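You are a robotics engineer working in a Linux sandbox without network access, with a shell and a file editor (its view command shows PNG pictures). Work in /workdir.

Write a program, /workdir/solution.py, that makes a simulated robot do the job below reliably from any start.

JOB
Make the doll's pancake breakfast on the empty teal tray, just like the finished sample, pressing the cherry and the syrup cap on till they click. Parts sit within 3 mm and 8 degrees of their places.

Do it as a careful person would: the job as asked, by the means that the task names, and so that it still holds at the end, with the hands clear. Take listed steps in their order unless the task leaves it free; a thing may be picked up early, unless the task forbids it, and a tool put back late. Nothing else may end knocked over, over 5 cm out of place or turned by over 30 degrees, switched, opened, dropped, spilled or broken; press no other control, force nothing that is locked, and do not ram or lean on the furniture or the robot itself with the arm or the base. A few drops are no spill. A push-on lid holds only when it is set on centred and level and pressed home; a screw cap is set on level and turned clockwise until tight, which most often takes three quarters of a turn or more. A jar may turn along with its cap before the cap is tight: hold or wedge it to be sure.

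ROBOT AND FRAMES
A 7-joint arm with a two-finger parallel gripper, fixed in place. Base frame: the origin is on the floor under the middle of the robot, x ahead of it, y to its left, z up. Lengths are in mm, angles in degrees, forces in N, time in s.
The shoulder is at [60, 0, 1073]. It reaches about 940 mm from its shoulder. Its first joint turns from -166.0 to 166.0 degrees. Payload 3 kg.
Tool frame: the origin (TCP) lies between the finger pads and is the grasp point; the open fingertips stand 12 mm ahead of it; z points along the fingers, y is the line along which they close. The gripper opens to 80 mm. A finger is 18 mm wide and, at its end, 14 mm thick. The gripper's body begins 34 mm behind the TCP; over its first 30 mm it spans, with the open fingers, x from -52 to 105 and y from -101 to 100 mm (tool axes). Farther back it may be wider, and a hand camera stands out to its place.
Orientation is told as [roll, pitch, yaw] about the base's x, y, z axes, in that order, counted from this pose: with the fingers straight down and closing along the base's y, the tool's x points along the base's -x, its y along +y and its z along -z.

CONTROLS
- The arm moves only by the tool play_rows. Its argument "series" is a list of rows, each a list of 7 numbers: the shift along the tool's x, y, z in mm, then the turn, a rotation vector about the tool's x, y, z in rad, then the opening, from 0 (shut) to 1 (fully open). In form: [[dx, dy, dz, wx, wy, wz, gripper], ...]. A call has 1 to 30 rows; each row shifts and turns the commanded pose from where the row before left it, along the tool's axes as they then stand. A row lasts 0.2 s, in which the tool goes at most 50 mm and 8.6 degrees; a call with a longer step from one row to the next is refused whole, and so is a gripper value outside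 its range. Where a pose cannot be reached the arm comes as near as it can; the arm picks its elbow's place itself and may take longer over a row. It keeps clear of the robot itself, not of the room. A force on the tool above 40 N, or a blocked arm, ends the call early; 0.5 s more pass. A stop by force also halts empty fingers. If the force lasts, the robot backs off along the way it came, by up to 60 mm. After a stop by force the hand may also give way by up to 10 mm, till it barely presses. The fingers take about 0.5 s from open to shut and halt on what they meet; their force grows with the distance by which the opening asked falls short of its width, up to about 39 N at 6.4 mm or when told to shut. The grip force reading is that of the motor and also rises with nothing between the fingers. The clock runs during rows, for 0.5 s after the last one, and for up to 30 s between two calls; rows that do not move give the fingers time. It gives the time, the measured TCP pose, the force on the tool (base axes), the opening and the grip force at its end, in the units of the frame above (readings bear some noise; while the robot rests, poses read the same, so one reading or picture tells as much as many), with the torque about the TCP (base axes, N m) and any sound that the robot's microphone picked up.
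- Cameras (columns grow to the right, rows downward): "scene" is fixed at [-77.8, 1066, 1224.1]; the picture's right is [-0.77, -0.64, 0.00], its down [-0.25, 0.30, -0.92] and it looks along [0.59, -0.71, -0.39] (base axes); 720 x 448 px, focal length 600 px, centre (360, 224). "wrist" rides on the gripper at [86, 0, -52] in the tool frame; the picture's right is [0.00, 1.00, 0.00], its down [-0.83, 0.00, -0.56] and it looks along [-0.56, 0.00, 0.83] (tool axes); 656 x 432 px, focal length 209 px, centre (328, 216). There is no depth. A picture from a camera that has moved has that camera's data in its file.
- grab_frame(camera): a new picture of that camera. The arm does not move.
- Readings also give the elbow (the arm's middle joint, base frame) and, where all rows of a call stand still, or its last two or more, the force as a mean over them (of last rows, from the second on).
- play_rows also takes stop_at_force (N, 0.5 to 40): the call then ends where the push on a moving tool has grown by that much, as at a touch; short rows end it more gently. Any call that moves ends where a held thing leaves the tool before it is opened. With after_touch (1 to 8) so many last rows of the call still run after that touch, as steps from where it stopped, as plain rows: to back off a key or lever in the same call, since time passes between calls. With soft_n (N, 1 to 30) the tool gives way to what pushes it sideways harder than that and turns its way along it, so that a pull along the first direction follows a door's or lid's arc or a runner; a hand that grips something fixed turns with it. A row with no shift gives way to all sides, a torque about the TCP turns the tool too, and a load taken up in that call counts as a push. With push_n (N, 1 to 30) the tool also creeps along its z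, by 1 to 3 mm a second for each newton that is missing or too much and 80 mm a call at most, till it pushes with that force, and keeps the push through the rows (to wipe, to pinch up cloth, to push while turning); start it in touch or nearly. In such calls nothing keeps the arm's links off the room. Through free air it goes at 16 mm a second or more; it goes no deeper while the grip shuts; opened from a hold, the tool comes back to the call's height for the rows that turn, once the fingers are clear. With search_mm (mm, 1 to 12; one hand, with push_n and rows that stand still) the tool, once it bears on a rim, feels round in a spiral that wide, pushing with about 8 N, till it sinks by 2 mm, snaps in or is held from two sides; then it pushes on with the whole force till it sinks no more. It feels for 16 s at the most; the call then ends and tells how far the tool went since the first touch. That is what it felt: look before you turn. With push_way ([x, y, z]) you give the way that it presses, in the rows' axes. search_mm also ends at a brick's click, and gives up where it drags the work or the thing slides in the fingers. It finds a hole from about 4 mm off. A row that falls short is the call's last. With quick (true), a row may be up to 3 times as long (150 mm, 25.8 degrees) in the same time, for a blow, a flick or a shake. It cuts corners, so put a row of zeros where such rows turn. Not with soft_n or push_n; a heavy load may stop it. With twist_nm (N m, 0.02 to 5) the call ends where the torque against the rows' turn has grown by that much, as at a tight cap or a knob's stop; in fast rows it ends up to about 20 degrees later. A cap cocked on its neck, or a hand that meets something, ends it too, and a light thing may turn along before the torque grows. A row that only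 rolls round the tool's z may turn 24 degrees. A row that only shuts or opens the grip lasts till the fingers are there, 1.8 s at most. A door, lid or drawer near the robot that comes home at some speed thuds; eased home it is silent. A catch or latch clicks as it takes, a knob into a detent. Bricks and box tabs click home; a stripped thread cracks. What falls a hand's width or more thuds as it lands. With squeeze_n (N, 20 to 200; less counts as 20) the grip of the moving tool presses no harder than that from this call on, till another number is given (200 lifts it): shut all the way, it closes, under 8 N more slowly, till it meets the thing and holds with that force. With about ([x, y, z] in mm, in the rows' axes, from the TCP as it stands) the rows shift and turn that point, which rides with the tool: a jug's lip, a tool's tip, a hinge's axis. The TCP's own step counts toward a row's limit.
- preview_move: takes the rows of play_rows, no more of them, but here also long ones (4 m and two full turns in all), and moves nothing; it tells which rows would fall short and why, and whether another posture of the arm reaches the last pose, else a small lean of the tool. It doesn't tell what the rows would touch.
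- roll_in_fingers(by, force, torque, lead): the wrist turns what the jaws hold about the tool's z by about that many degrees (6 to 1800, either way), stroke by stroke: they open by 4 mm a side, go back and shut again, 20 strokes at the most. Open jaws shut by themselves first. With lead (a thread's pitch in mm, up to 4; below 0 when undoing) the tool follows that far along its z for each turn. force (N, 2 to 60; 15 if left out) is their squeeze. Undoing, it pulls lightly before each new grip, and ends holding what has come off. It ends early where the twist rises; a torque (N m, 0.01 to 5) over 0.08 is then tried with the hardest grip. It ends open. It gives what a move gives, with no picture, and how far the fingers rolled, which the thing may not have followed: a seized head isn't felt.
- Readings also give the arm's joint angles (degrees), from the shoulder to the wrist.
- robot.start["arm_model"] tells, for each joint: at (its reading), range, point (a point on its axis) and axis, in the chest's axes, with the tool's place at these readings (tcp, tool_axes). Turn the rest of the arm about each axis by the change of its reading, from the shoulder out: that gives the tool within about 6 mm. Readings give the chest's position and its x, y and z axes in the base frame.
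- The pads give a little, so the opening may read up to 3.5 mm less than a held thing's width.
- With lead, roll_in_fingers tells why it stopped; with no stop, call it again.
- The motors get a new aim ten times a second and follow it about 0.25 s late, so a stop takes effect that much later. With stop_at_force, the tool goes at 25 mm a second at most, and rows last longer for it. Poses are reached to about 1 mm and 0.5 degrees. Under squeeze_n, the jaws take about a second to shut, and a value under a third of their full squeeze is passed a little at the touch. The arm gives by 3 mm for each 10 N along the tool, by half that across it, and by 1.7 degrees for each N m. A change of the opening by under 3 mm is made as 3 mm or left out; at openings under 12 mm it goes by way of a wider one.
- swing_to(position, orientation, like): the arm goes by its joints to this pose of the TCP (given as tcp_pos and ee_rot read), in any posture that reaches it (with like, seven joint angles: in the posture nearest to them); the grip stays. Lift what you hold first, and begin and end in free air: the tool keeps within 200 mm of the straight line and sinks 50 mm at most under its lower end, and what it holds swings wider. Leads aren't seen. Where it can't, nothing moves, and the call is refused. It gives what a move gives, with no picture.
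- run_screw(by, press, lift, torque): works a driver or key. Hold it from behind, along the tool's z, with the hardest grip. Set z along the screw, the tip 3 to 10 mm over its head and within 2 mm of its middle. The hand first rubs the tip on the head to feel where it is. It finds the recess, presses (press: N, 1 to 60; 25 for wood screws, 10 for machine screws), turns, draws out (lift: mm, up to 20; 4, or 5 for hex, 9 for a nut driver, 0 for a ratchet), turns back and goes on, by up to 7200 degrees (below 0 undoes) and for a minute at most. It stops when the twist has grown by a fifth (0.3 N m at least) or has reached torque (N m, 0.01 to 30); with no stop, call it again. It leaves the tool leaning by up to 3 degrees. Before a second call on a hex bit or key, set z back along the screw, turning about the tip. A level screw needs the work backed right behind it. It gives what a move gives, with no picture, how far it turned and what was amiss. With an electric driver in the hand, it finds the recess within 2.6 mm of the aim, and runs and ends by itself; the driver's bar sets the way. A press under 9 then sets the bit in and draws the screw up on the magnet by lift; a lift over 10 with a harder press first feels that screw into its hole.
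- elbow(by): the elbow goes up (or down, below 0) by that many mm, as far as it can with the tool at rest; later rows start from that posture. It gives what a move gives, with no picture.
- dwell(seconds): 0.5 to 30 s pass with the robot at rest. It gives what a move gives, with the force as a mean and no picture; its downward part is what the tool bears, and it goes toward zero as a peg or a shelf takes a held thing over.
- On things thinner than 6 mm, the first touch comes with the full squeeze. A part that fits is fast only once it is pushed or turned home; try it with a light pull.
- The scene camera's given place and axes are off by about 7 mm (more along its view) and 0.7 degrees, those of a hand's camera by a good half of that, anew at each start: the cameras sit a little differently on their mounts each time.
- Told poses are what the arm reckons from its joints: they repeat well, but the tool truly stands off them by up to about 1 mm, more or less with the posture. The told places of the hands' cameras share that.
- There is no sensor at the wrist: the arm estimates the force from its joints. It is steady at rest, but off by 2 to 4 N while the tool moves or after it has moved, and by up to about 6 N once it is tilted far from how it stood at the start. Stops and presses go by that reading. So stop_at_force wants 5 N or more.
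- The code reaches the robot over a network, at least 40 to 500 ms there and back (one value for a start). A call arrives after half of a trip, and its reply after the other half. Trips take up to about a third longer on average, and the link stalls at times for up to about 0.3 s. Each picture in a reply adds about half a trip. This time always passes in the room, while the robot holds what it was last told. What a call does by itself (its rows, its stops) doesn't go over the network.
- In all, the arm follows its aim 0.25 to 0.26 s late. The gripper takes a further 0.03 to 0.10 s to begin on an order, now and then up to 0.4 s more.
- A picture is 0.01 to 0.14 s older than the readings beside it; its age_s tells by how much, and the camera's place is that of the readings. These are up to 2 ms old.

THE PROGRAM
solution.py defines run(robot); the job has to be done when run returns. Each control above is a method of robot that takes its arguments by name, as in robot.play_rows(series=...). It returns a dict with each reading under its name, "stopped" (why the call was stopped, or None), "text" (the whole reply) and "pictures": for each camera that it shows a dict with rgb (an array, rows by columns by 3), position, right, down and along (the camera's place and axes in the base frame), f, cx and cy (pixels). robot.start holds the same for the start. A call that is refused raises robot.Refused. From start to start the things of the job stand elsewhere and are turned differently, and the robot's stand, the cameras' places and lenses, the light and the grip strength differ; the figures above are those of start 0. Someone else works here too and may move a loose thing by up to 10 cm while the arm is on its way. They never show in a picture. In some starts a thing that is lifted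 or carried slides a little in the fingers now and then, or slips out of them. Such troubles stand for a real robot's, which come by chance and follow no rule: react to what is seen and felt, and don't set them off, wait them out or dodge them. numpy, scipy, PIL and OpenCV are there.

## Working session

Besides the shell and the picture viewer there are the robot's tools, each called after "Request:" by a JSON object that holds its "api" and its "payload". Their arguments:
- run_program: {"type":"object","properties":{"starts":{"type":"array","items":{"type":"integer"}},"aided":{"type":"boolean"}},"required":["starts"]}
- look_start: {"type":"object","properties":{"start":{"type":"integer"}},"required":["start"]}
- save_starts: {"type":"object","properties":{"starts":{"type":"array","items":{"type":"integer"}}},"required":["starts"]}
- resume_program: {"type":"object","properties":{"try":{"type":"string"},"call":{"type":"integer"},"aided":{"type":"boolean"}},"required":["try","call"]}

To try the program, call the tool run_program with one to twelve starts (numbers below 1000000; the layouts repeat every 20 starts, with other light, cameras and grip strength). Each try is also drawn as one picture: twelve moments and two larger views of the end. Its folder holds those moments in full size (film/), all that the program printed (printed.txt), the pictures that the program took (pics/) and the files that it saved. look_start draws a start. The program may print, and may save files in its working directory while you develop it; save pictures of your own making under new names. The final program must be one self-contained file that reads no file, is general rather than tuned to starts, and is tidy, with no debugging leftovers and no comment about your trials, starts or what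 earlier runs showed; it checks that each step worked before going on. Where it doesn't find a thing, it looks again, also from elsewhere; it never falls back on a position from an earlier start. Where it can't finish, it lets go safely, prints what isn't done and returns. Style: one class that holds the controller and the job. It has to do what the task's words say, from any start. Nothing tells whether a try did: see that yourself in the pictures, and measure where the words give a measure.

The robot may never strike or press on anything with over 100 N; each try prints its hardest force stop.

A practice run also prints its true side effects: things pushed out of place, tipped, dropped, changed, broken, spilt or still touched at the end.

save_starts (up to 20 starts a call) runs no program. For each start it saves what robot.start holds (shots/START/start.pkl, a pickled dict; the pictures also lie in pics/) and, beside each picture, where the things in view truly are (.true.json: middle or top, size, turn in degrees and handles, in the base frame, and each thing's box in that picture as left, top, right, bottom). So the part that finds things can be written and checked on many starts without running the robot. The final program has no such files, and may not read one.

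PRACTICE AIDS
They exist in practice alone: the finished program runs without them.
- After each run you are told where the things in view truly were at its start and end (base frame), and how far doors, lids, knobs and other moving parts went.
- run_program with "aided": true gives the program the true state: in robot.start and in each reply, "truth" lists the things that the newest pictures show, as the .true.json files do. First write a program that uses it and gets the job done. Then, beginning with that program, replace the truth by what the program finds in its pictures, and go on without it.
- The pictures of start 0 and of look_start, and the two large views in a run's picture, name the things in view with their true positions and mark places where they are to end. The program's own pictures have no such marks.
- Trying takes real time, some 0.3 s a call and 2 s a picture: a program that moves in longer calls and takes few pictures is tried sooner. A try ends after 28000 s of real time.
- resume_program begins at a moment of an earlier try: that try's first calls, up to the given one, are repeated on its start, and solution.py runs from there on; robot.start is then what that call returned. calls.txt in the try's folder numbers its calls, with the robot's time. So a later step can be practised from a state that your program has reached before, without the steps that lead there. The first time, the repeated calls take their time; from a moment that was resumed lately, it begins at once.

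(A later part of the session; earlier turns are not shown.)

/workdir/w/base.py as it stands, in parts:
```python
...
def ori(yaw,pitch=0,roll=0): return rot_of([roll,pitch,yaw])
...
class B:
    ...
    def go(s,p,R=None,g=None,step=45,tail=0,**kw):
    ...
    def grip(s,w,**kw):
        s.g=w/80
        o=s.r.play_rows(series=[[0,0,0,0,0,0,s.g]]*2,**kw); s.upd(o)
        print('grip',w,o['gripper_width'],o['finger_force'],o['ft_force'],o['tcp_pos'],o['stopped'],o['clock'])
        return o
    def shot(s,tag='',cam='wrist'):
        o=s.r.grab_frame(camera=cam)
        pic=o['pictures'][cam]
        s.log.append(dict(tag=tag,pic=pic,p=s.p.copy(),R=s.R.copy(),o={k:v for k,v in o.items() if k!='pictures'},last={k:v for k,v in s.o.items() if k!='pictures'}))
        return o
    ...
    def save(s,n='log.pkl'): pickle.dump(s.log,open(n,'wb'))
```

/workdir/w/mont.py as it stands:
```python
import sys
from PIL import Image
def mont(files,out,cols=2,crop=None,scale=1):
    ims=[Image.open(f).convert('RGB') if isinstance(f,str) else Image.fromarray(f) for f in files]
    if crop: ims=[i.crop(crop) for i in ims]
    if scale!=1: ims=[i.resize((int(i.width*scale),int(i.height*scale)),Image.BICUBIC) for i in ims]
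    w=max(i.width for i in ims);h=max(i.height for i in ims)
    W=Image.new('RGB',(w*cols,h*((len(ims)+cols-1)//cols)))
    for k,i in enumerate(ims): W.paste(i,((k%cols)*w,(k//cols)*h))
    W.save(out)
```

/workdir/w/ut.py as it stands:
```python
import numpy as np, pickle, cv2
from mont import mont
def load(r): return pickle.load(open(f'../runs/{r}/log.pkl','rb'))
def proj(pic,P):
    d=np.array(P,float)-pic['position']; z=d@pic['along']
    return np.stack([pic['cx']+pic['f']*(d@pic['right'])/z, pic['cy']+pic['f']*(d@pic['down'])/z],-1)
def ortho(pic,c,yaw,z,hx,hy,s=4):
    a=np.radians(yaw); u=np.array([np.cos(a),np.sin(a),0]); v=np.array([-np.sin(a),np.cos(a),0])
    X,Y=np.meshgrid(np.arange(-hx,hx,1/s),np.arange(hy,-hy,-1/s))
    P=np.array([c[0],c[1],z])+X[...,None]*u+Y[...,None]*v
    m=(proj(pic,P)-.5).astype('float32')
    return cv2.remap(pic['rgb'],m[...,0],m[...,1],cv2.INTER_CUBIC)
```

View /workdir/w/a.png

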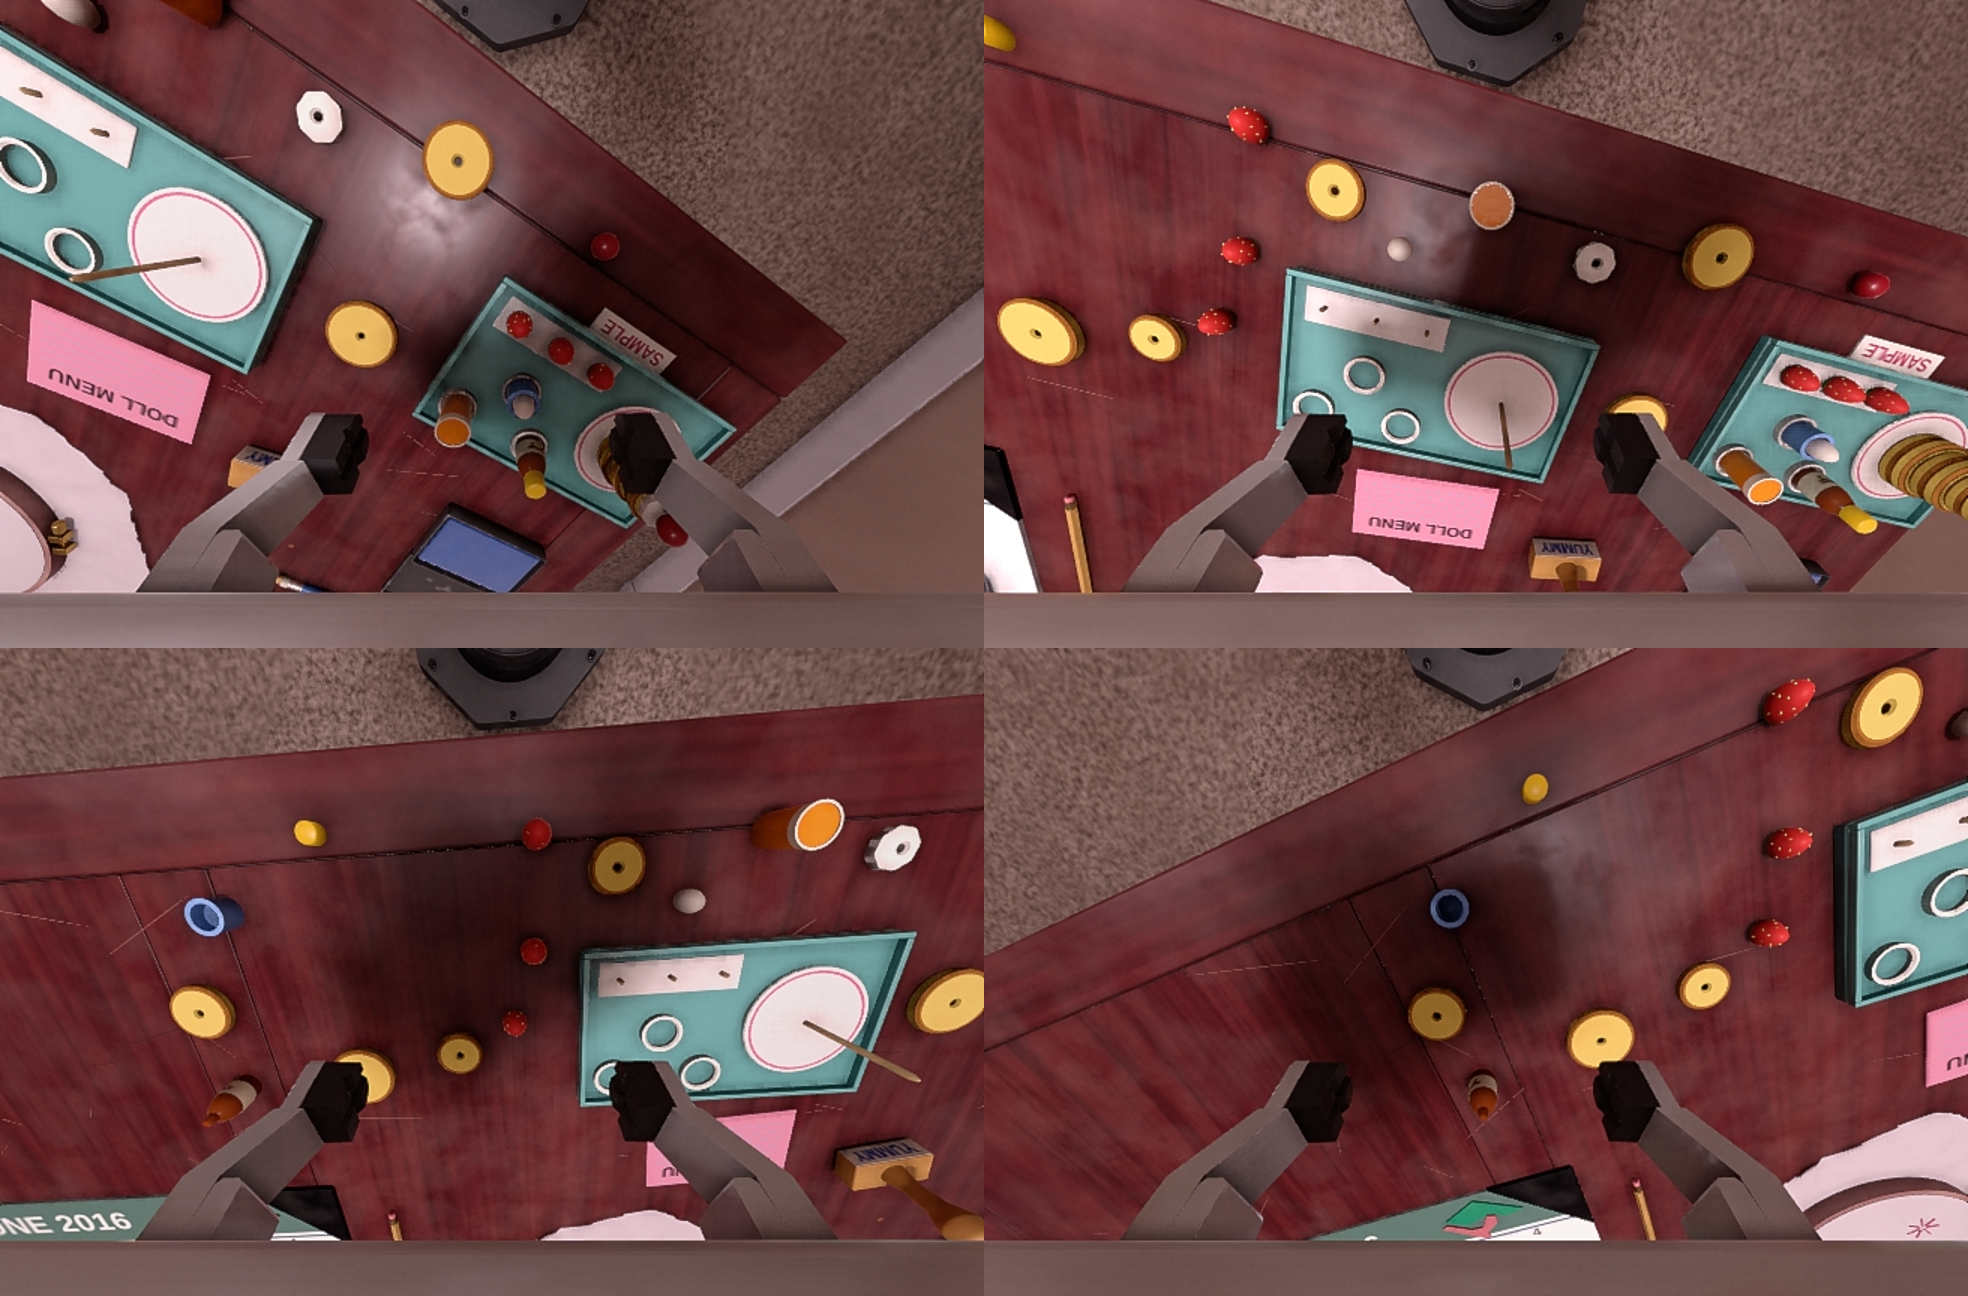

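View /workdir/w/b.png

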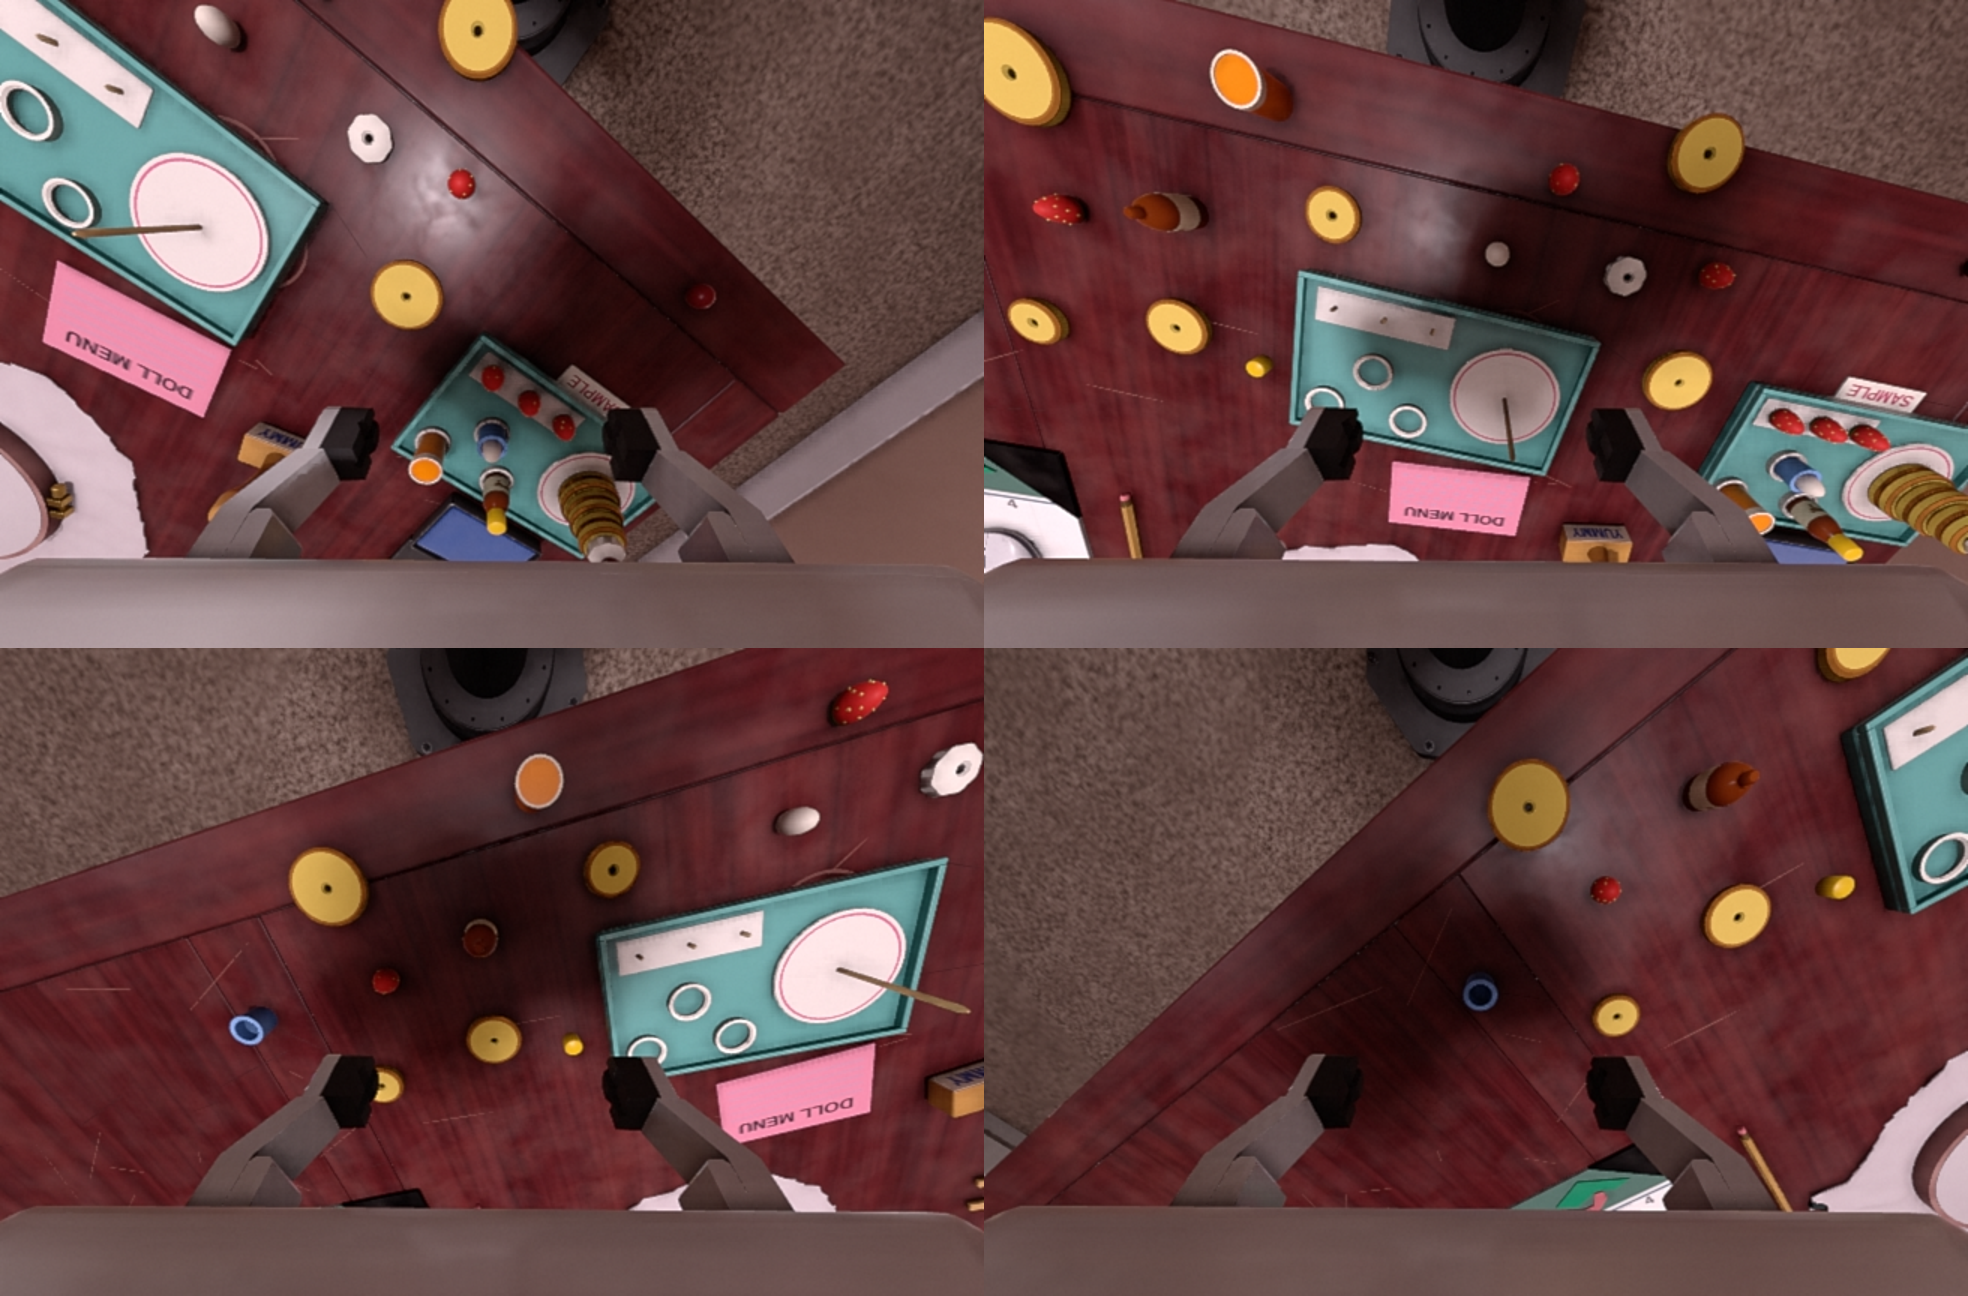

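```bash
cd /workdir/w; cat > t3.py <<'E'
from ut import *
S=[pickle.load(open(f'../shots/{i}/start.pkl','rb')) for i in range(20)]
mont([s['pictures']['wrist']['rgb'] for s in S],'a.png',5,scale=.45)
mont([s['pictures']['scene']['rgb'] for s in S],'b.png',5,scale=.45)
for s in S: print(s['tcp_pos'],s['ee_rot'][2],round(s['pictures']['wrist']['f']),np.round(s['pictures']['scene']['position']),round(s['pictures']['scene']['f']))
print(S[0].keys(), S[0]['pictures']['wrist'].keys())
E
python t3.py
```

```text
[395.7, 280.7, 1034.6] 0.1 209 [ -78. 1066. 1224.] 600
[222.1, 388.3, 1027.0] 0.0 209 [ 439. 1289. 1258.] 615
[470.9, 116.6, 1049.6] 0.0 209 [ 691. 1057. 1183.] 601
[396.2, 204.8, 1041.9] 0.0 209 [ 907. 1081. 1230.] 559
[95.3, 520.8, 1026.5] 0.1 209 [ 676. 1105. 1268.] 568
[372.9, 345.8, 1042.0] -0.1 209 [ 551. 1206. 1311.] 615
[174.1, 374.2, 1020.5] 0.1 209 [ 595. 1201. 1326.] 615
[397.0, 155.6, 1104.4] 0.0 209 [-283. 1002. 1121.] 615
[405.8, 385.5, 1030.8] 0.0 209 [ 398. 1196. 1169.] 615
[492.1, -21.3, 1096.3] 0.0 209 [-188. 1005. 1155.] 615
[498.5, 200.6, 1069.2] 0.0 209 [1022.  784. 1327.] 604
[387.5, 15.3, 1097.2] 0.0 209 [ 142. 1248. 1157.] 615
[403.3, 75.1, 1088.4] 0.1 209 [ 450. 1239. 1118.] 615
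[424.8, 331.5, 1092.8] -0.1 209 [ 332. 1229. 1122.] 615
[352.5, 333.1, 1055.2] 0.1 209 [1172.  480. 1181.] 615
[165.0, 381.7, 1064.6] 0.1 209 [ 636. 1244. 1230.] 615
[93.4, 532.2, 1062.6] 0.0 209 [ -84. 1250. 1098.] 615
[360.1, 324.8, 1071.2] 0.0 209 [  -2. 1221. 1114.] 615
[364.9, 424.7, 1088.4] 0.0 209 [ 644. 1123. 1274.] 583
[479.7, -201.5, 1025.4] 0.0 209 [1086.  596. 1255.] 606
dict_keys(['stopped', 'text', 'clock', 'tcp_pos', 'ee_rot', 'ft_force', 'torque', 'gripper_width', 'finger_force', 'joint angles', 'elbow', 'chest position', 'chest axes', 'pictures', 'arm_model']) dict_keys(['position', 'right', 'down', 'along', 'f', 'cx', 'cy', 'age_s', 'rgb'])
```

View /workdir/w/a.png

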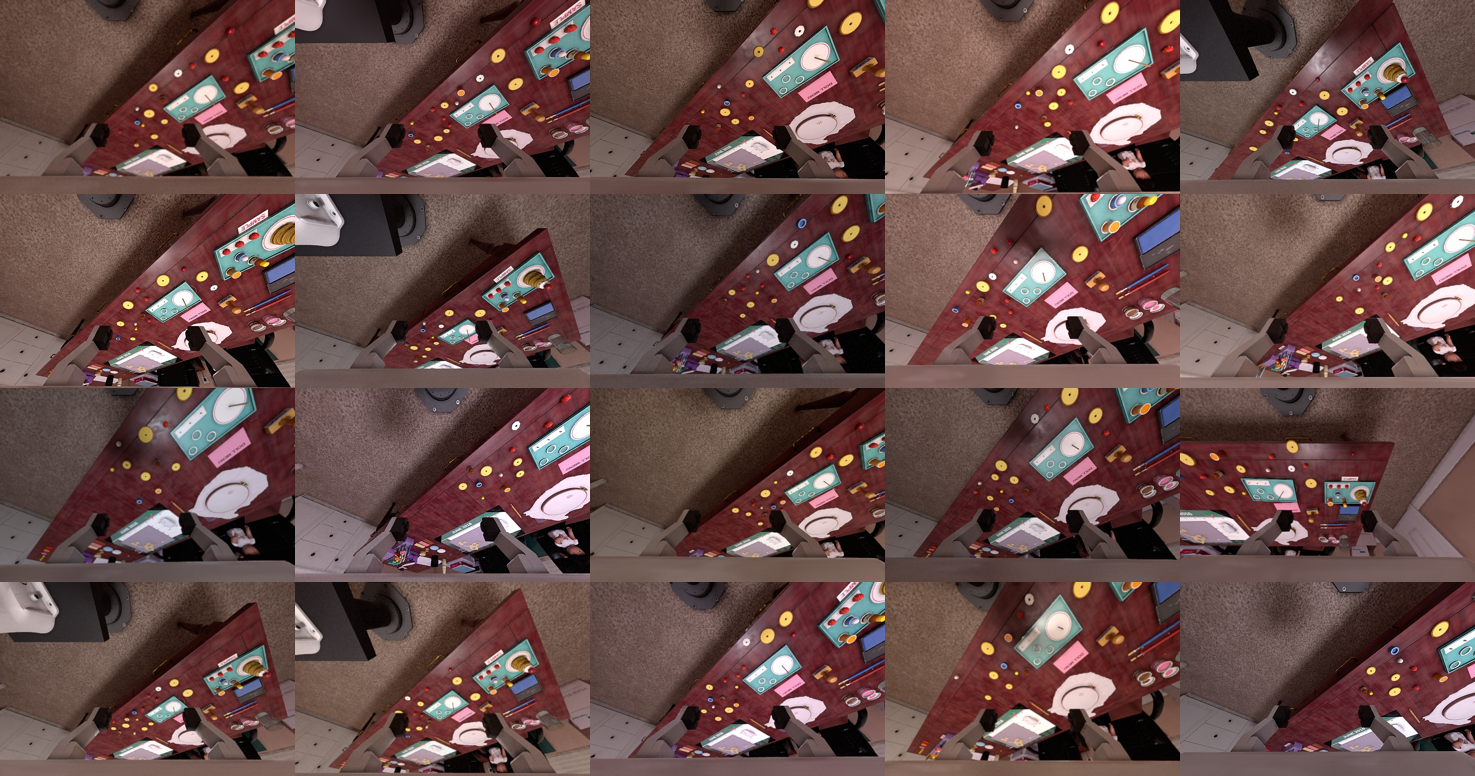

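View /workdir/w/b.png

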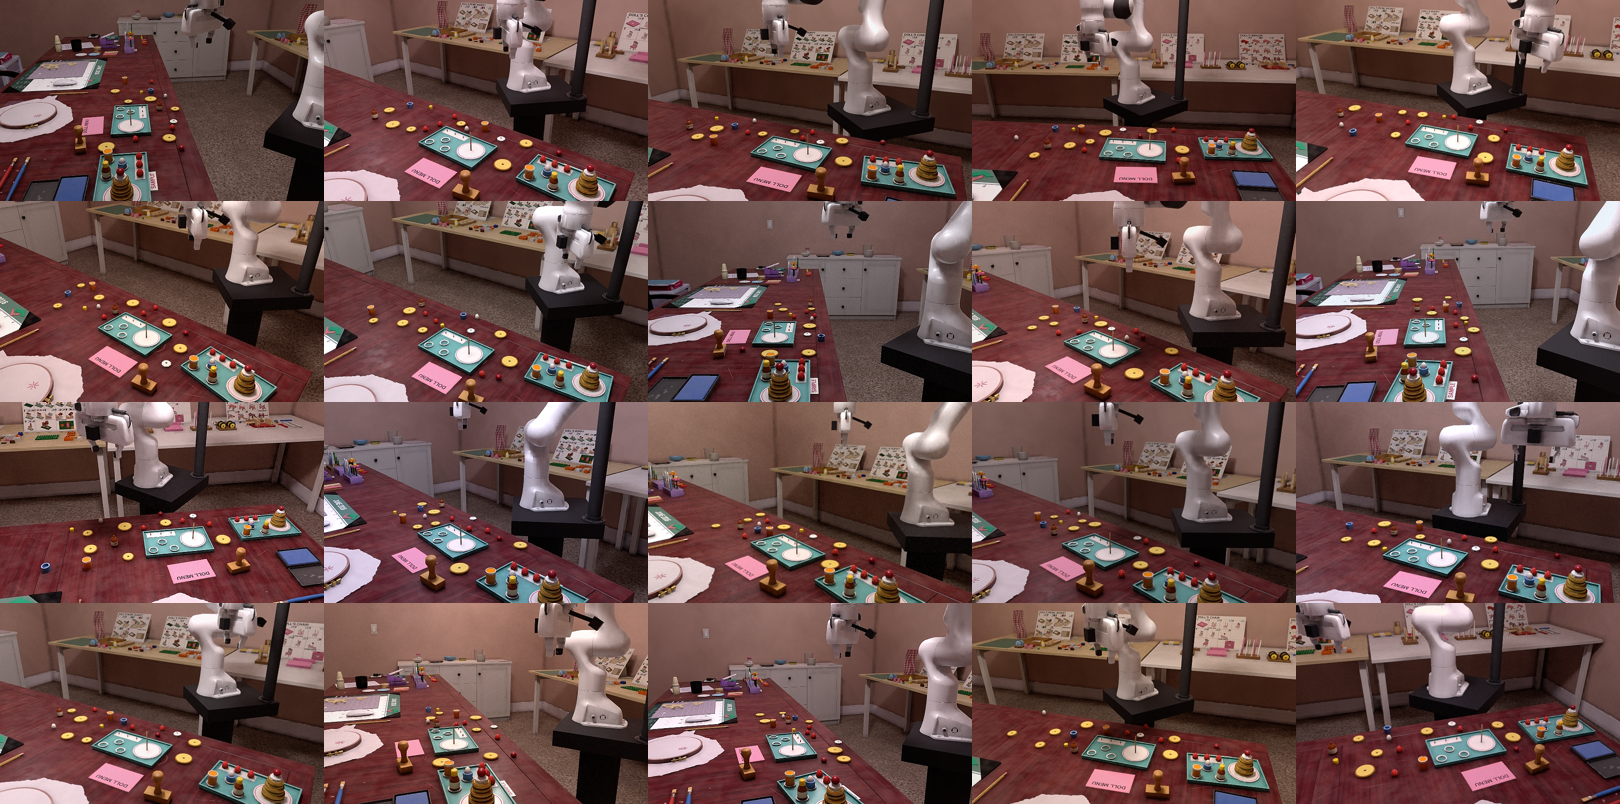

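```bash
cd /workdir/w; cat > t3.py <<'E'
from ut import *
L=load('004_start10')
print([(i,l['tag']) for i,l in enumerate(L)][34::3])
ims=[]
for i in range(34,64):
    im=L[i]['pic']['rgb'][216-50:216+50,328-50:328+50]
    ims.append(im)
order=[3*k+j for j in range(3) for k in range(10)]
mont([ims[k] for k in order],'a.png',10,scale=1.9)
E
python t3.py; sed -n 1,60p exp1.py
```

```text
[(34, 'large foam pancake'), (37, 'medium foam pancake'), (40, 'small foam pancake'), (43, 'foam cream swirl'), (46, 'toy strawberry'), (49, 'doll egg cup'), (52, 'toy egg'), (55, 'toy juice tumbler'), (58, 'toy syrup bottle'), (61, 'toy cherry')]
def run(robot):
    b=B(robot)
    tr=robot.start['truth']
    T=np.array([411.5,405.6,760.]); a=np.radians(-45.93)
    u=np.array([np.cos(a),np.sin(a),0]); v=np.array([-np.sin(a),np.cos(a),0]); Z=np.array([0,0,1.])
    def find(n,k=0): return [t for t in tr if n in t['name']][k]
    def tell(o,i):
        t=o['truth']; 
        for x in t:
            if x['name']==i['name']: print('   truth',x['name'],x['centre'],x['tilt'],x['foot_top_z'],x['yaw'])
    def job(t,tip,uv,zseat,yaw,pyaw,zstart,press=0,zmin=0,w=None):
        print('=====',t['name'])
        c=np.array([*t['centre'][:2],760.]); w=w or t['size'][0]
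        b.go(c+Z*125,ori(pyaw),g=min(1,(w+18)/80)); b.go(c+Z*65,ori(pyaw)); b.shot('pre '+t['name'])
        b.go(c+Z*(tip+12+10)); b.go(c+Z*(tip+12),step=4)
        off=b.p-c
        b.grip(0,squeeze_n=25); b.shot('grasp '+t['name'])
        b.go(c+Z*125,step=20); 
        off=rot_of([0,0,yaw])@rot_of([0,0,pyaw]).T@np.array([off[0],off[1],off[2]]); 
        R=ori(yaw); off-=R[:,1]*(off@R[:,1])
        g=T+u*uv[0]+v*uv[1]+off
        b.go(np.r_[g[:2],885],R); b.go(g+Z*(zstart+6),step=20); b.go(g+Z*zstart,step=3)
        o=b.shot('hover '+t['name']); tell(o,t)
        b.go(np.r_[g[:2],max(g[2]+zseat-1.5,760+zmin)],step=2,stop_at_force=6)
        if press:
            o=b.go(b.p-Z*12,step=1,stop_at_force=press); print(o['text'].split('\n')[-3:], o.keys())
        o=b.shot('down '+t['name']); tell(o,t)
        b.grip(w+8); b.go(b.p+Z*30,step=10); o=b.shot('done '+t['name']); tell(o,t)
        b.go(np.r_[b.p[:2],885])
    for k,uu in enumerate((12,48,84)): job(find('strawberry',k),2,(uu,-43),9.7,44 if k==0 else 134,45,24) if False else job(find('strawberry',k),2,(uu,-43),9.7,134,45,24)
    job(find('cup'),7,(50,2),8,134,20,20)
    job(find('toy egg'),7.5,(50,2),16,134,20,34,zmin=41.5)
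    job(find('tumbler'),12,(84,40),8,134,20,20)
    job(find('bottle'),9,(16,40),8,90,20,20)
    z=12
    for n in ('large','medium','small'):
        for k in (0,1):
            job(find(n,k),1,(-55,0),z,45,135 if (n,k)==('large',0) else 45,84,zmin=48); z+=8
    job(find('cream'),1,(-55,0),z,45,45,84)
    job(find('cherry'),2,(-55,0),70,45,45,84,press=30)
    b.save()
```

View /workdir/w/a.png

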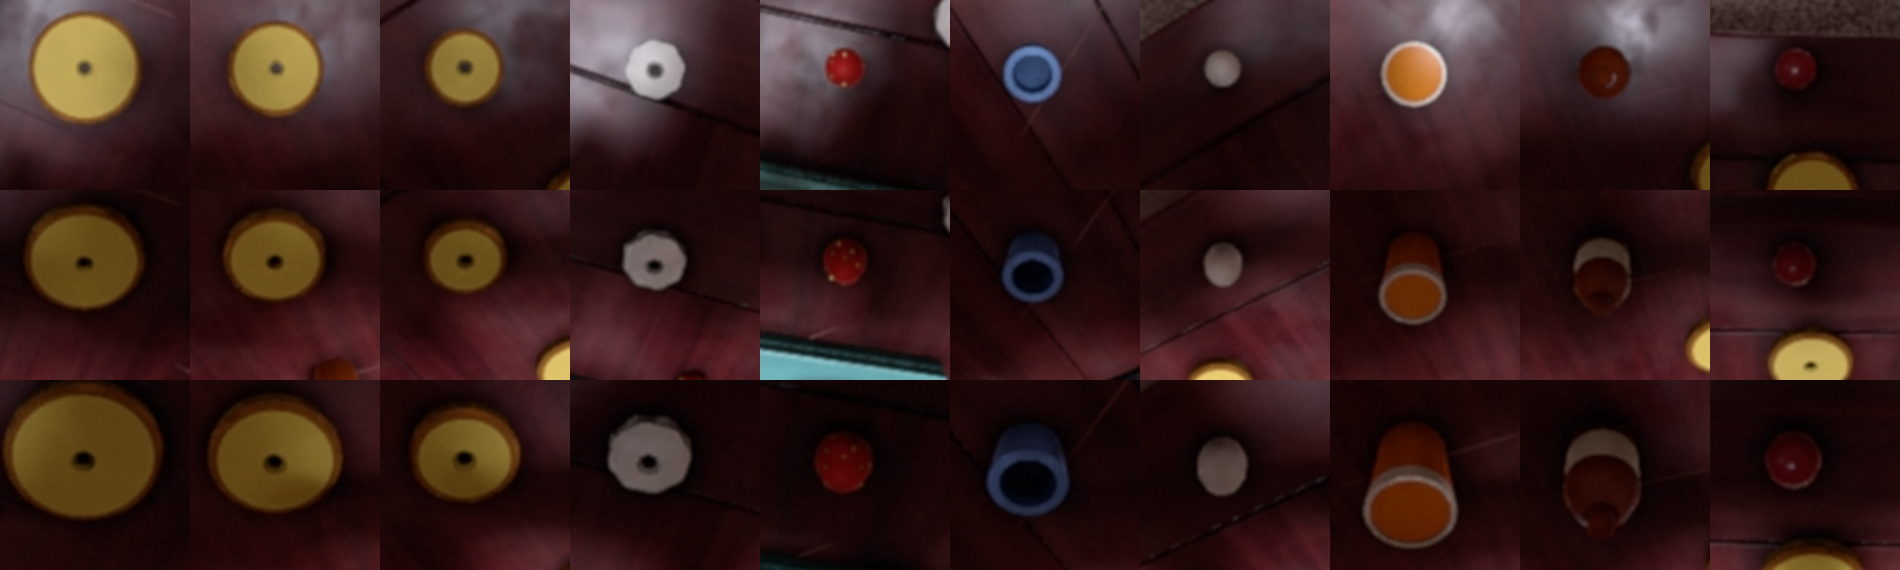

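```bash
cd /workdir/w; cat > t3.py <<'E'
from ut import *
ims=[]
for r in (1,4):
    L=load(f'007_start{r}')
    ims+=[l['pic']['rgb'][230:400,230:426] for l in L if l['tag'].startswith('held')][:7]
L=load('006_start10')
ims+=[l['pic']['rgb'][230:400,230:426] for l in L if l['tag'].startswith('hover')][2:16]
mont(ims,'a.png',7,scale=1.2)
E
python t3.py; grep -A9 -- '===== small' ../runs/007_start2/printed.txt | grep -v '^go' | cut -c1-150 | head; grep -E '^   T|=====' ../runs/007_start2/printed.txt | cut -c1-130 | sed -n 1,45p
```

```text
===== small foam pancake [548.0, 163.0, 764.0]
   T pre small foam pancake [-0.3 -0.1 65.3] tilt 0 [548.0, 163.0, 764.0] 51.4 0.1
grip 32.0 30.2 4.4 [0.2, 0.0, 0.0] [548.1, 163.0, 772.7] stopped in row 2: the held thing left the tool; the commanded pose is now the measured one 75
   T grip small foam pancake [-0.8 -0.7  8.7] tilt 1 [548.0, 164.0, 764.0] 30.2 4.4
--
===== small foam pancake [433.0, 185.0, 764.0]
   T pre small foam pancake [-0.1 -1.2 66.5] tilt 0 [433.0, 185.0, 764.0] 52.3 0.1
grip 32.0 32.8 1.9 [1.5, 0.3, -0.7] [432.7, 184.9, 772.9] None 96.2
   T grip small foam pancake [-0.2 -0.2  7.9] tilt 2 [433.0, 185.0, 765.0] 32.8 1.9
===== large foam pancake [701.0, 56.0, 764.0]
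   T pre large foam pancake [ 0.1  0.5 66.3] tilt 0 [701.0, 56.0, 764.0] 68.0 0.0
   T grip large foam pancake [ 1.2 -0.6  7.6] tilt 1 [702.0, 56.0, 765.0] 48.5 1.7
   T lift1 large foam pancake [ 1.3 -0.4  7.8] tilt 1 [702.0, 55.0, 792.0] 48.5 2.4
   T lift2 large foam pancake [ 1.  -0.   8.3] tilt 1 [701.0, 55.0, 882.0] 48.5 2.0
   T carry large foam pancake [1.1 0.4 8.1] tilt 0 [488.0, 332.0, 882.0] 48.5 2.1
   T back large foam pancake [ 1.  -0.3  8.5] tilt 1 [702.0, 54.0, 880.0] 48.5 1.3
   T low large foam pancake [ 0.5 -0.7  8.3] tilt 1 [702.0, 57.0, 775.0] 48.5 1.6
   T end large foam pancake [-2.000e-01  1.000e-01  1.262e+02] tilt 0 [701.0, 56.0, 764.0] 62.6 0.0
===== medium foam pancake [767.0, 104.0, 764.0]
   T pre medium foam pancake [ 0.4  1.5 65.2] tilt 0 [767.0, 104.0, 764.0] 59.4 0.1
   T grip medium foam pancake [ 0.5 -0.3  8.6] tilt 1 [767.0, 104.0, 764.0] 39.5 2.7
   T lift1 medium foam pancake [ 0.1 -0.3  7.9] tilt 1 [767.0, 104.0, 792.0] 39.5 3.2
   T lift2 medium foam pancake [-0.1 -0.2  7.9] tilt 1 [767.0, 104.0, 881.0] 39.5 3.0
   T carry medium foam pancake [ 0.4 -0.3  8.3] tilt 1 [488.0, 332.0, 883.0] 39.5 2.9
   T back medium foam pancake [-0.3 -0.5  7.6] tilt 1 [768.0, 105.0, 880.0] 39.5 2.7
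   T low medium foam pancake [-0.1 -0.1  8.5] tilt 1 [767.0, 105.0, 775.0] 39.5 2.9
   T end medium foam pancake [ 9.000e-01 -1.000e-01  1.249e+02] tilt 0 [767.0, 103.0, 764.0] 54.6 0.0
===== small foam pancake [548.0, 163.0, 764.0]
   T pre small foam pancake [-0.3 -0.1 65.3] tilt 0 [548.0, 163.0, 764.0] 51.4 0.1
   T grip small foam pancake [-0.8 -0.7  8.7] tilt 1 [548.0, 164.0, 764.0] 30.2 4.4
   T lift1 small foam pancake [-0.8 -0.8 36.4] tilt 0 [548.0, 164.0, 764.0] 33.2 0.1
   T lift2 small foam pancake [ -0.3  -1.2 125.8] tilt 0 [548.0, 164.0, 764.0] 33.2 0.0
   T carry small foam pancake [147.2  54.9 126.4] tilt 0 [433.0, 185.0, 764.0] 33.2 0.2
   T back small foam pancake [ -0.3  -0.3 126.2] tilt 0 [548.0, 164.0, 764.0] 33.2 0.0
   T low small foam pancake [-1.2 -0.1 19.2] tilt 0 [548.0, 164.0, 764.0] 33.2 0.0
   T end small foam pancake [ -1.1  -1.4 125.7] tilt 0 [548.0, 164.0, 764.0] 46.2 0.1
===== small foam pancake [433.0, 185.0, 764.0]
   T pre small foam pancake [-0.1 -1.2 66.5] tilt 0 [433.0, 185.0, 764.0] 52.3 0.1
   T grip small foam pancake [-0.2 -0.2  7.9] tilt 2 [433.0, 185.0, 765.0] 32.8 1.9
   T lift1 small foam pancake [-0.9  0.1  8.4] tilt 2 [434.0, 186.0, 792.0] 32.8 2.3
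   T lift2 small foam pancake [-0.2 -0.5  8.7] tilt 2 [433.0, 185.0, 882.0] 32.8 2.3
   T carry small foam pancake [-0.8 -0.   7.9] tilt 2 [488.0, 333.0, 881.0] 32.8 2.9
   T back small foam pancake [-0.1  0.4  8.3] tilt 2 [433.0, 185.0, 882.0] 32.8 2.6
   T low small foam pancake [-0.7  0.6  8.2] tilt 2 [433.0, 186.0, 775.0] 32.8 2.9
   T end small foam pancake [1.100e+00 1.000e-01 1.259e+02] tilt 0 [432.0, 185.0, 764.0] 45.8 0.0
===== foam cream swirl [377.0, 297.0, 765.0]
   T pre foam cream swirl [ 0.3  0.3 64.7] tilt 0 [377.0, 297.0, 765.0] 42.8 0.0
   T grip foam cream swirl [-0.6  0.   6.7] tilt 2 [378.0, 297.0, 766.0] 23.3 2.6
   T lift1 foam cream swirl [-0.3 -0.1  6.8] tilt 2 [377.0, 297.0, 794.0] 23.3 2.6
   T lift2 foam cream swirl [-0.2  0.6  6.6] tilt 2 [376.0, 298.0, 883.0] 23.3 2.7
   T carry foam cream swirl [-0.9  0.1  6.7] tilt 2 [489.0, 333.0, 883.0] 23.3 2.5
   T back foam cream swirl [0.3 0.  6.9] tilt 2 [376.0, 297.0, 883.0] 23.3 2.5
   T low foam cream swirl [-0.5  0.5  6.5] tilt 2 [377.0, 298.0, 776.0] 23.3 2.6
   T end foam cream swirl [-2.400e+00  1.000e-01  1.246e+02] tilt 0 [378.0, 298.0, 765.0] 37.4 0.1
```

View /workdir/w/a.png

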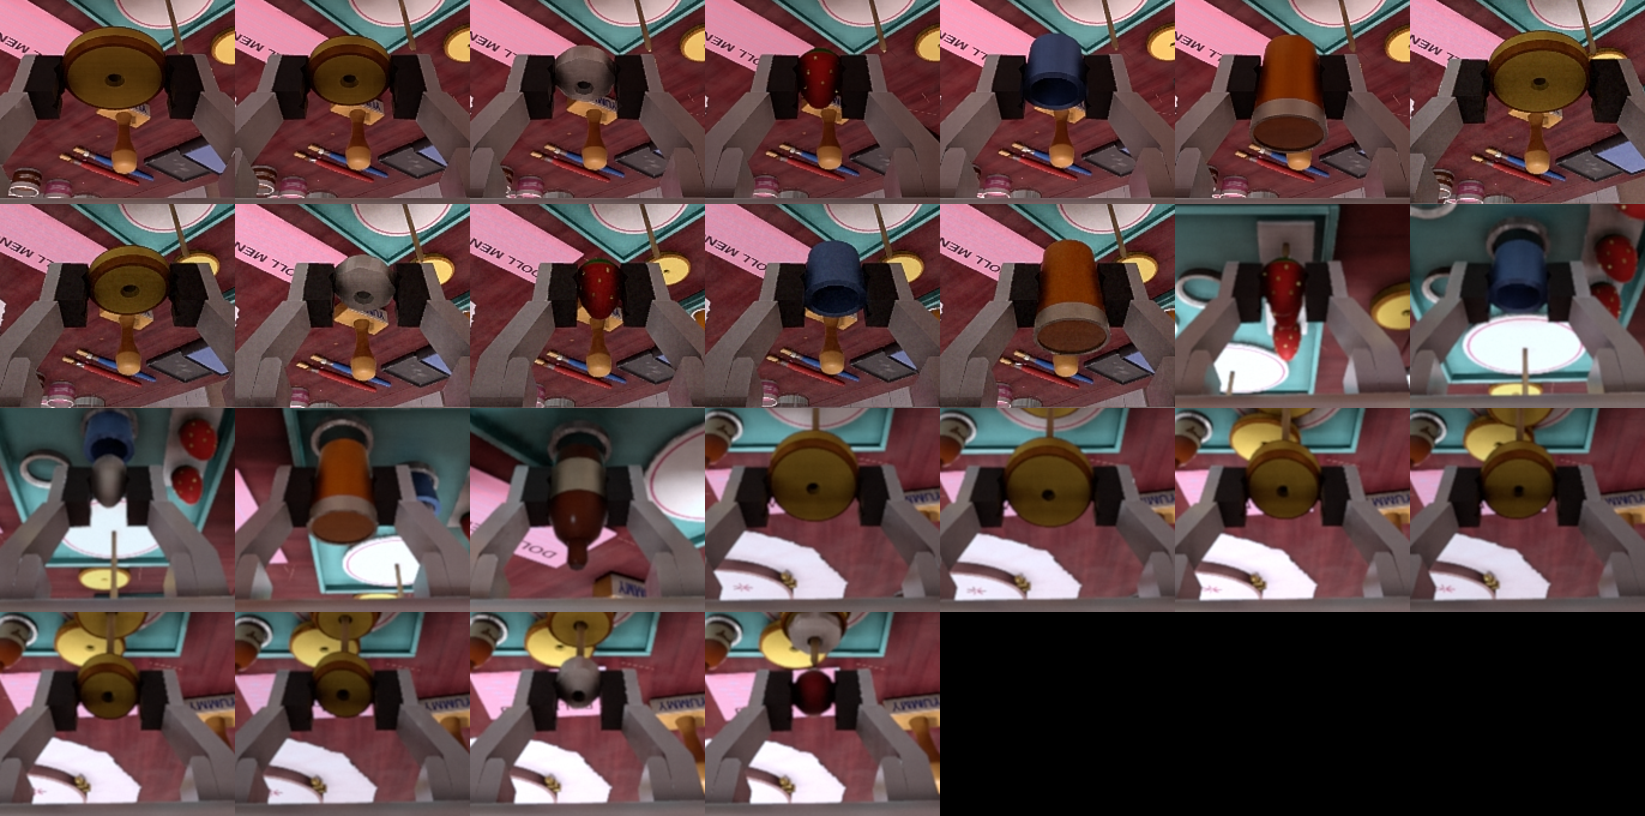

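```bash
cd /workdir/runs; grep -h 'left the tool' 007*/printed.txt | cut -c1-190; python - <<'E'
import re,glob
for f in sorted(glob.glob('007*/printed.txt')):
    blocks=open(f).read().split('=====')[1:]
    for b in blocks:
        T={}
        for l in b.split('\n'):
            m=re.match(r'   T (\w+) .*?\[(.*?)\] tilt (\d+) \[(.*?)\] ([\d.]+) ([\d.]+)',l)
            if m: T[m[1]]=([float(x) for x in m[2].split()],int(m[3]),eval(m[4]),float(m[5]),float(m[6]))
        name=b.split('\n')[0]
        if 'grip' not in T: print(f[:11],name,'none'); continue
        c0=eval(name[name.index('['):])
        if max(abs(a-b) for a,b in zip(c0,T['pre'][2]))>2: print(f[:11],name,'MOVED',T['pre'][2])
        ks=[k for k in ('grip','lift1','lift2','carry','back','low') if k in T]
        if max(abs(T[k][0][2]-T['grip'][0][2]) for k in ks)>1.6 or max(abs(T[k][1]-T['grip'][1]) for k in ks)>2:
            print(f[:11],name[:20],[(round(T[k][0][2]),T[k][1],T[k][3],T[k][4]) for k in ks], T.get('end',[0,0,0])[1:3])
E
```

```text
grip 48.0 48.1 2.5 [-0.2, 0.8, 1.3] [641.0, 364.7, 772.5] stopped in row 2: the held thing left the tool; the commanded pose is now the measured one 42.4
grip 32.0 29.9 5.5 [-0.6, 1.6, 2.5] [394.5, 397.2, 773.1] stopped in row 2: the held thing left the tool; the commanded pose is now the measured one 122.0
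grip 48.0 48.0 1.8 [-1.4, 0.9, -0.1] [387.6, -208.4, 773.1] stopped in row 2: the held thing left the tool; the commanded pose is now the measured one 39.2
go [ 534. -131.  800.] err [-0.1  0.  -0.4] [0. 0. 0.] F [-0.8, 1.3, -0.9] w 34.1 16.3 stopped in row 2: the held thing left the tool; the commanded pose is now the measured one t 65.8 ['sto
grip 32.0 31.2 3.9 [-1.0, 1.3, -1.3] [427.8, -19.7, 772.8] stopped in row 2: the held thing left the tool; the commanded pose is now the measured one 113.0
grip 32.0 31.9 0.1 [-0.6, 0.2, 0.6] [651.9, 173.2, 772.9] stopped in row 2: the held thing left the tool; the commanded pose is now the measured one 77.8
grip 40.0 39.5 2.7 [-1.6, -0.5, 0.0] [766.5, 104.1, 772.6] stopped in row 2: the held thing left the tool; the commanded pose is now the measured one 54.1
grip 32.0 30.2 4.4 [0.2, 0.0, 0.0] [548.1, 163.0, 772.7] stopped in row 2: the held thing left the tool; the commanded pose is now the measured one 75.6
grip 40.0 40.1 0.8 [0.2, -1.3, 1.2] [578.4, 300.8, 773.4] stopped in row 2: the held thing left the tool; the commanded pose is now the measured one 54.1
grip 32.0 32.0 3.3 [-1.1, -0.4, 1.8] [505.9, 323.1, 772.5] stopped in row 2: the held thing left the tool; the commanded pose is now the measured one 120.9
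grip 32.0 32.4 0.0 [0.7, -1.1, 0.0] [446.7, 172.4, 773.4] stopped in row 2: the held thing left the tool; the commanded pose is now the measured one 90.4
grip 48.0 47.7 2.7 [0.1, 0.0, 0.0] [426.0, 300.4, 773.1] stopped in row 2: the held thing left the tool; the commanded pose is now the measured one 41.4
go [671. 228. 800.] err [  0.3   0.4 -15.8] [ 0.14 -0.14  0.1 ] F [-0.4, -0.3, 0.7] w 40.0 2.6 stopped in row 1: the held thing left the tool; the commanded pose is now the measured one t 67
grip 32.0 32.8 1.1 [1.0, -0.8, 0.1] [761.1, 187.3, 773.0] stopped in row 2: the held thing left the tool; the commanded pose is now the measured one 90.4
go [762. 187. 800.] err [ -0.8  -0.1 -13.6] [-0.14  0.14 -0.3 ] F [1.3, -0.4, -0.2] w 31.9 0.2 stopped in row 2: the held thing left the tool; the commanded pose is now the measured one t 91
grip 32.0 29.1 0.6 [-0.1, -0.2, 1.0] [586.8, 126.4, 773.9] stopped in row 2: the held thing left the tool; the commanded pose is now the measured one 116.7
grip 23.0 22.0 5.2 [-0.2, -1.3, 0.7] [368.3, 369.1, 773.3] stopped in row 2: the held thing left the tool; the commanded pose is now the measured one 142.5
grip 40.0 39.4 1.6 [0.7, -1.9, 0.3] [755.5, 125.4, 773.3] stopped in row 2: the held thing left the tool; the commanded pose is now the measured one 58.1
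grip 32.0 32.1 2.6 [0.2, -2.5, -0.2] [697.9, 189.1, 772.7] stopped in row 2: the held thing left the tool; the commanded pose is now the measured one 80.7
go [768. 228. 800.] err [ -0.3  -0.3 -25.5] [ 0.07  0.07 -0.2 ] F [-0.1, -1.9, -0.3] w 30.0 5.6 stopped in row 1: the held thing left the tool; the commanded pose is now the measured one t 1
grip 23.0 23.2 2.2 [0.5, -1.9, -0.8] [471.6, 238.0, 773.4] stopped in row 2: the held thing left the tool; the commanded pose is now the measured one 124.9
007_start1/  small foam pancake  [(8, 2, 29.9, 5.5), (10, 0, 32.0, 2.9), (9, 0, 32.0, 2.8), (10, 0, 32.0, 2.7), (9, 1, 32.0, 2.3), (9, 0, 32.0, 2.1)] (0, (395.0, 399.0, 764.0))
007_start14  medium foam pancake [(9, 0, 40.6, 1.7), (9, 0, 34.1, 16.3), (126, 0, 39.6, 0.0), (126, 0, 39.6, 0.0), (126, 0, 39.6, 0.0), (18, 0, 39.6, 0.1)] (0, (534.0, -131.0, 764.0))
007_start2/  small foam pancake  [(9, 1, 30.2, 4.4), (36, 0, 33.2, 0.1), (126, 0, 33.2, 0.0), (126, 0, 33.2, 0.2), (126, 0, 33.2, 0.0), (19, 0, 33.2, 0.0)] (0, (548.0, 164.0, 764.0))
007_start3/  medium foam pancake [(9, 0, 40.1, 0.8), (10, 0, 40.5, 1.2), (9, 0, 40.5, 1.1), (9, 0, 40.5, 1.0), (10, 0, 40.5, 1.1), (20, 0, 40.0, 0.2)] (0, (578.0, 302.0, 764.0))
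007_start7/  small foam pancake  [(9, 0, 32.8, 1.1), (22, 0, 31.9, 0.2), (126, 0, 31.9, 0.0), (125, 0, 31.9, 0.1), (127, 0, 31.9, 0.1), (19, 0, 31.9, 0.1)] (0, (761.0, 186.0, 764.0))
007_start7/  small foam pancake  [(10, 0, 29.1, 0.6), (36, 0, 32.1, 0.1), (126, 0, 32.1, 0.1), (128, 0, 32.1, 0.2), (124, 0, 32.1, 0.1), (20, 0, 32.1, 0.0)] (0, (586.0, 128.0, 764.0))
007_start8/  small foam pancake  [(9, 0, 32.7, 2.4), (10, 0, 30.0, 5.6), (126, 0, 31.9, 0.0), (126, 0, 31.9, 0.0), (126, 0, 31.9, 0.0), (19, 0, 31.9, 0.1)] (0, (769.0, 229.0, 764.0))
```

```bash
cd /workdir/w; cat > exp3.py <<'E'
def run(robot):
    import io,contextlib
    b=B(robot); out=open('exp.txt','w')
    def P(*a): print(*a,file=out,flush=True)
    tr=robot.start['truth']
    T=np.array([*tr[0]['centre'][:2],760.]); ty=tr[0]['yaw']; a=np.radians(ty)
    u=np.array([np.cos(a),np.sin(a),0]); v=np.array([-np.sin(a),np.cos(a),0]); Z=np.array([0,0,1.])
    az=lambda p: np.degrees(np.arctan2(p[1],p[0]-60))
    st=lambda: (b.o['gripper_width'],b.o['finger_force'],(b.o['stopped'] or '')[8:30])
    with contextlib.redirect_stdout(io.StringIO()):
      for k,t in enumerate([t for t in tr if 'foam' in t['name']]):
        c=np.array([*t['centre'][:2],760.]); w=t['size'][0]
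        if np.linalg.norm(c[:2]-[60,0])>770 or (c-T)@u<-150 : continue
        P('=====',t['name'])
        def tell(tag):
            x=[y for y in b.o['truth'] if y['name']==t['name']]
            if not x: P('   T',tag,None); return None
            x=min(x,key=lambda y:np.linalg.norm(np.array(y['centre'])[:2]-b.p[:2]))
            P('   T',tag,(b.R.T@(np.array(x['centre'])-b.p)).round(1),'tilt',x['tilt'],x['centre'],x['size'],round(b.p[2]-760,1),b.o['ft_force'][2],st()); return x
        yaw=ty+180 if (c-T)@u>-60 else az(c)
        if (c-T)@u<130: yaw=ty+90
        b.go(c+Z*130,ori(yaw),g=min(1,(w+12)/80)); b.go(c+Z*70,ori(yaw),tail=1); b.shot('pre')
        b.go(c+Z*18); b.go(c+Z*7,step=1,stop_at_force=5); tell('touch')
        b.go(b.p+Z*.5); tell('up')
        for d in (3,6,9,12,15): b.grip(w-d); P('   ramp',d,st())
        b.grip(w+8); tell('open')
        frac=(.14,.2,.26)[(k+int(T[0]))%3]
        b.grip(w*(1-frac)); tell(f'grip {frac} {w*(1-frac):.1f}')
        b.go(b.p+Z*28,step=10); tell('lift1')
        b.go(b.p+Z*90,step=30); tell('lift2')
        s=T-u*55
        b.go(s+Z*130,ori(ty+90),step=40); b.go(s+Z*100); b.go(s+Z*95,step=2); b.shot('hover'); tell('hover')
        b.go(s+Z*74,step=1.5,stop_at_force=6); tell('down')
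        b.grip(w+8); b.go(s+Z*130); tell('end')
    b.save()
E
cat base.py exp3.py > ../solution.py
```

```text
(no output)
```

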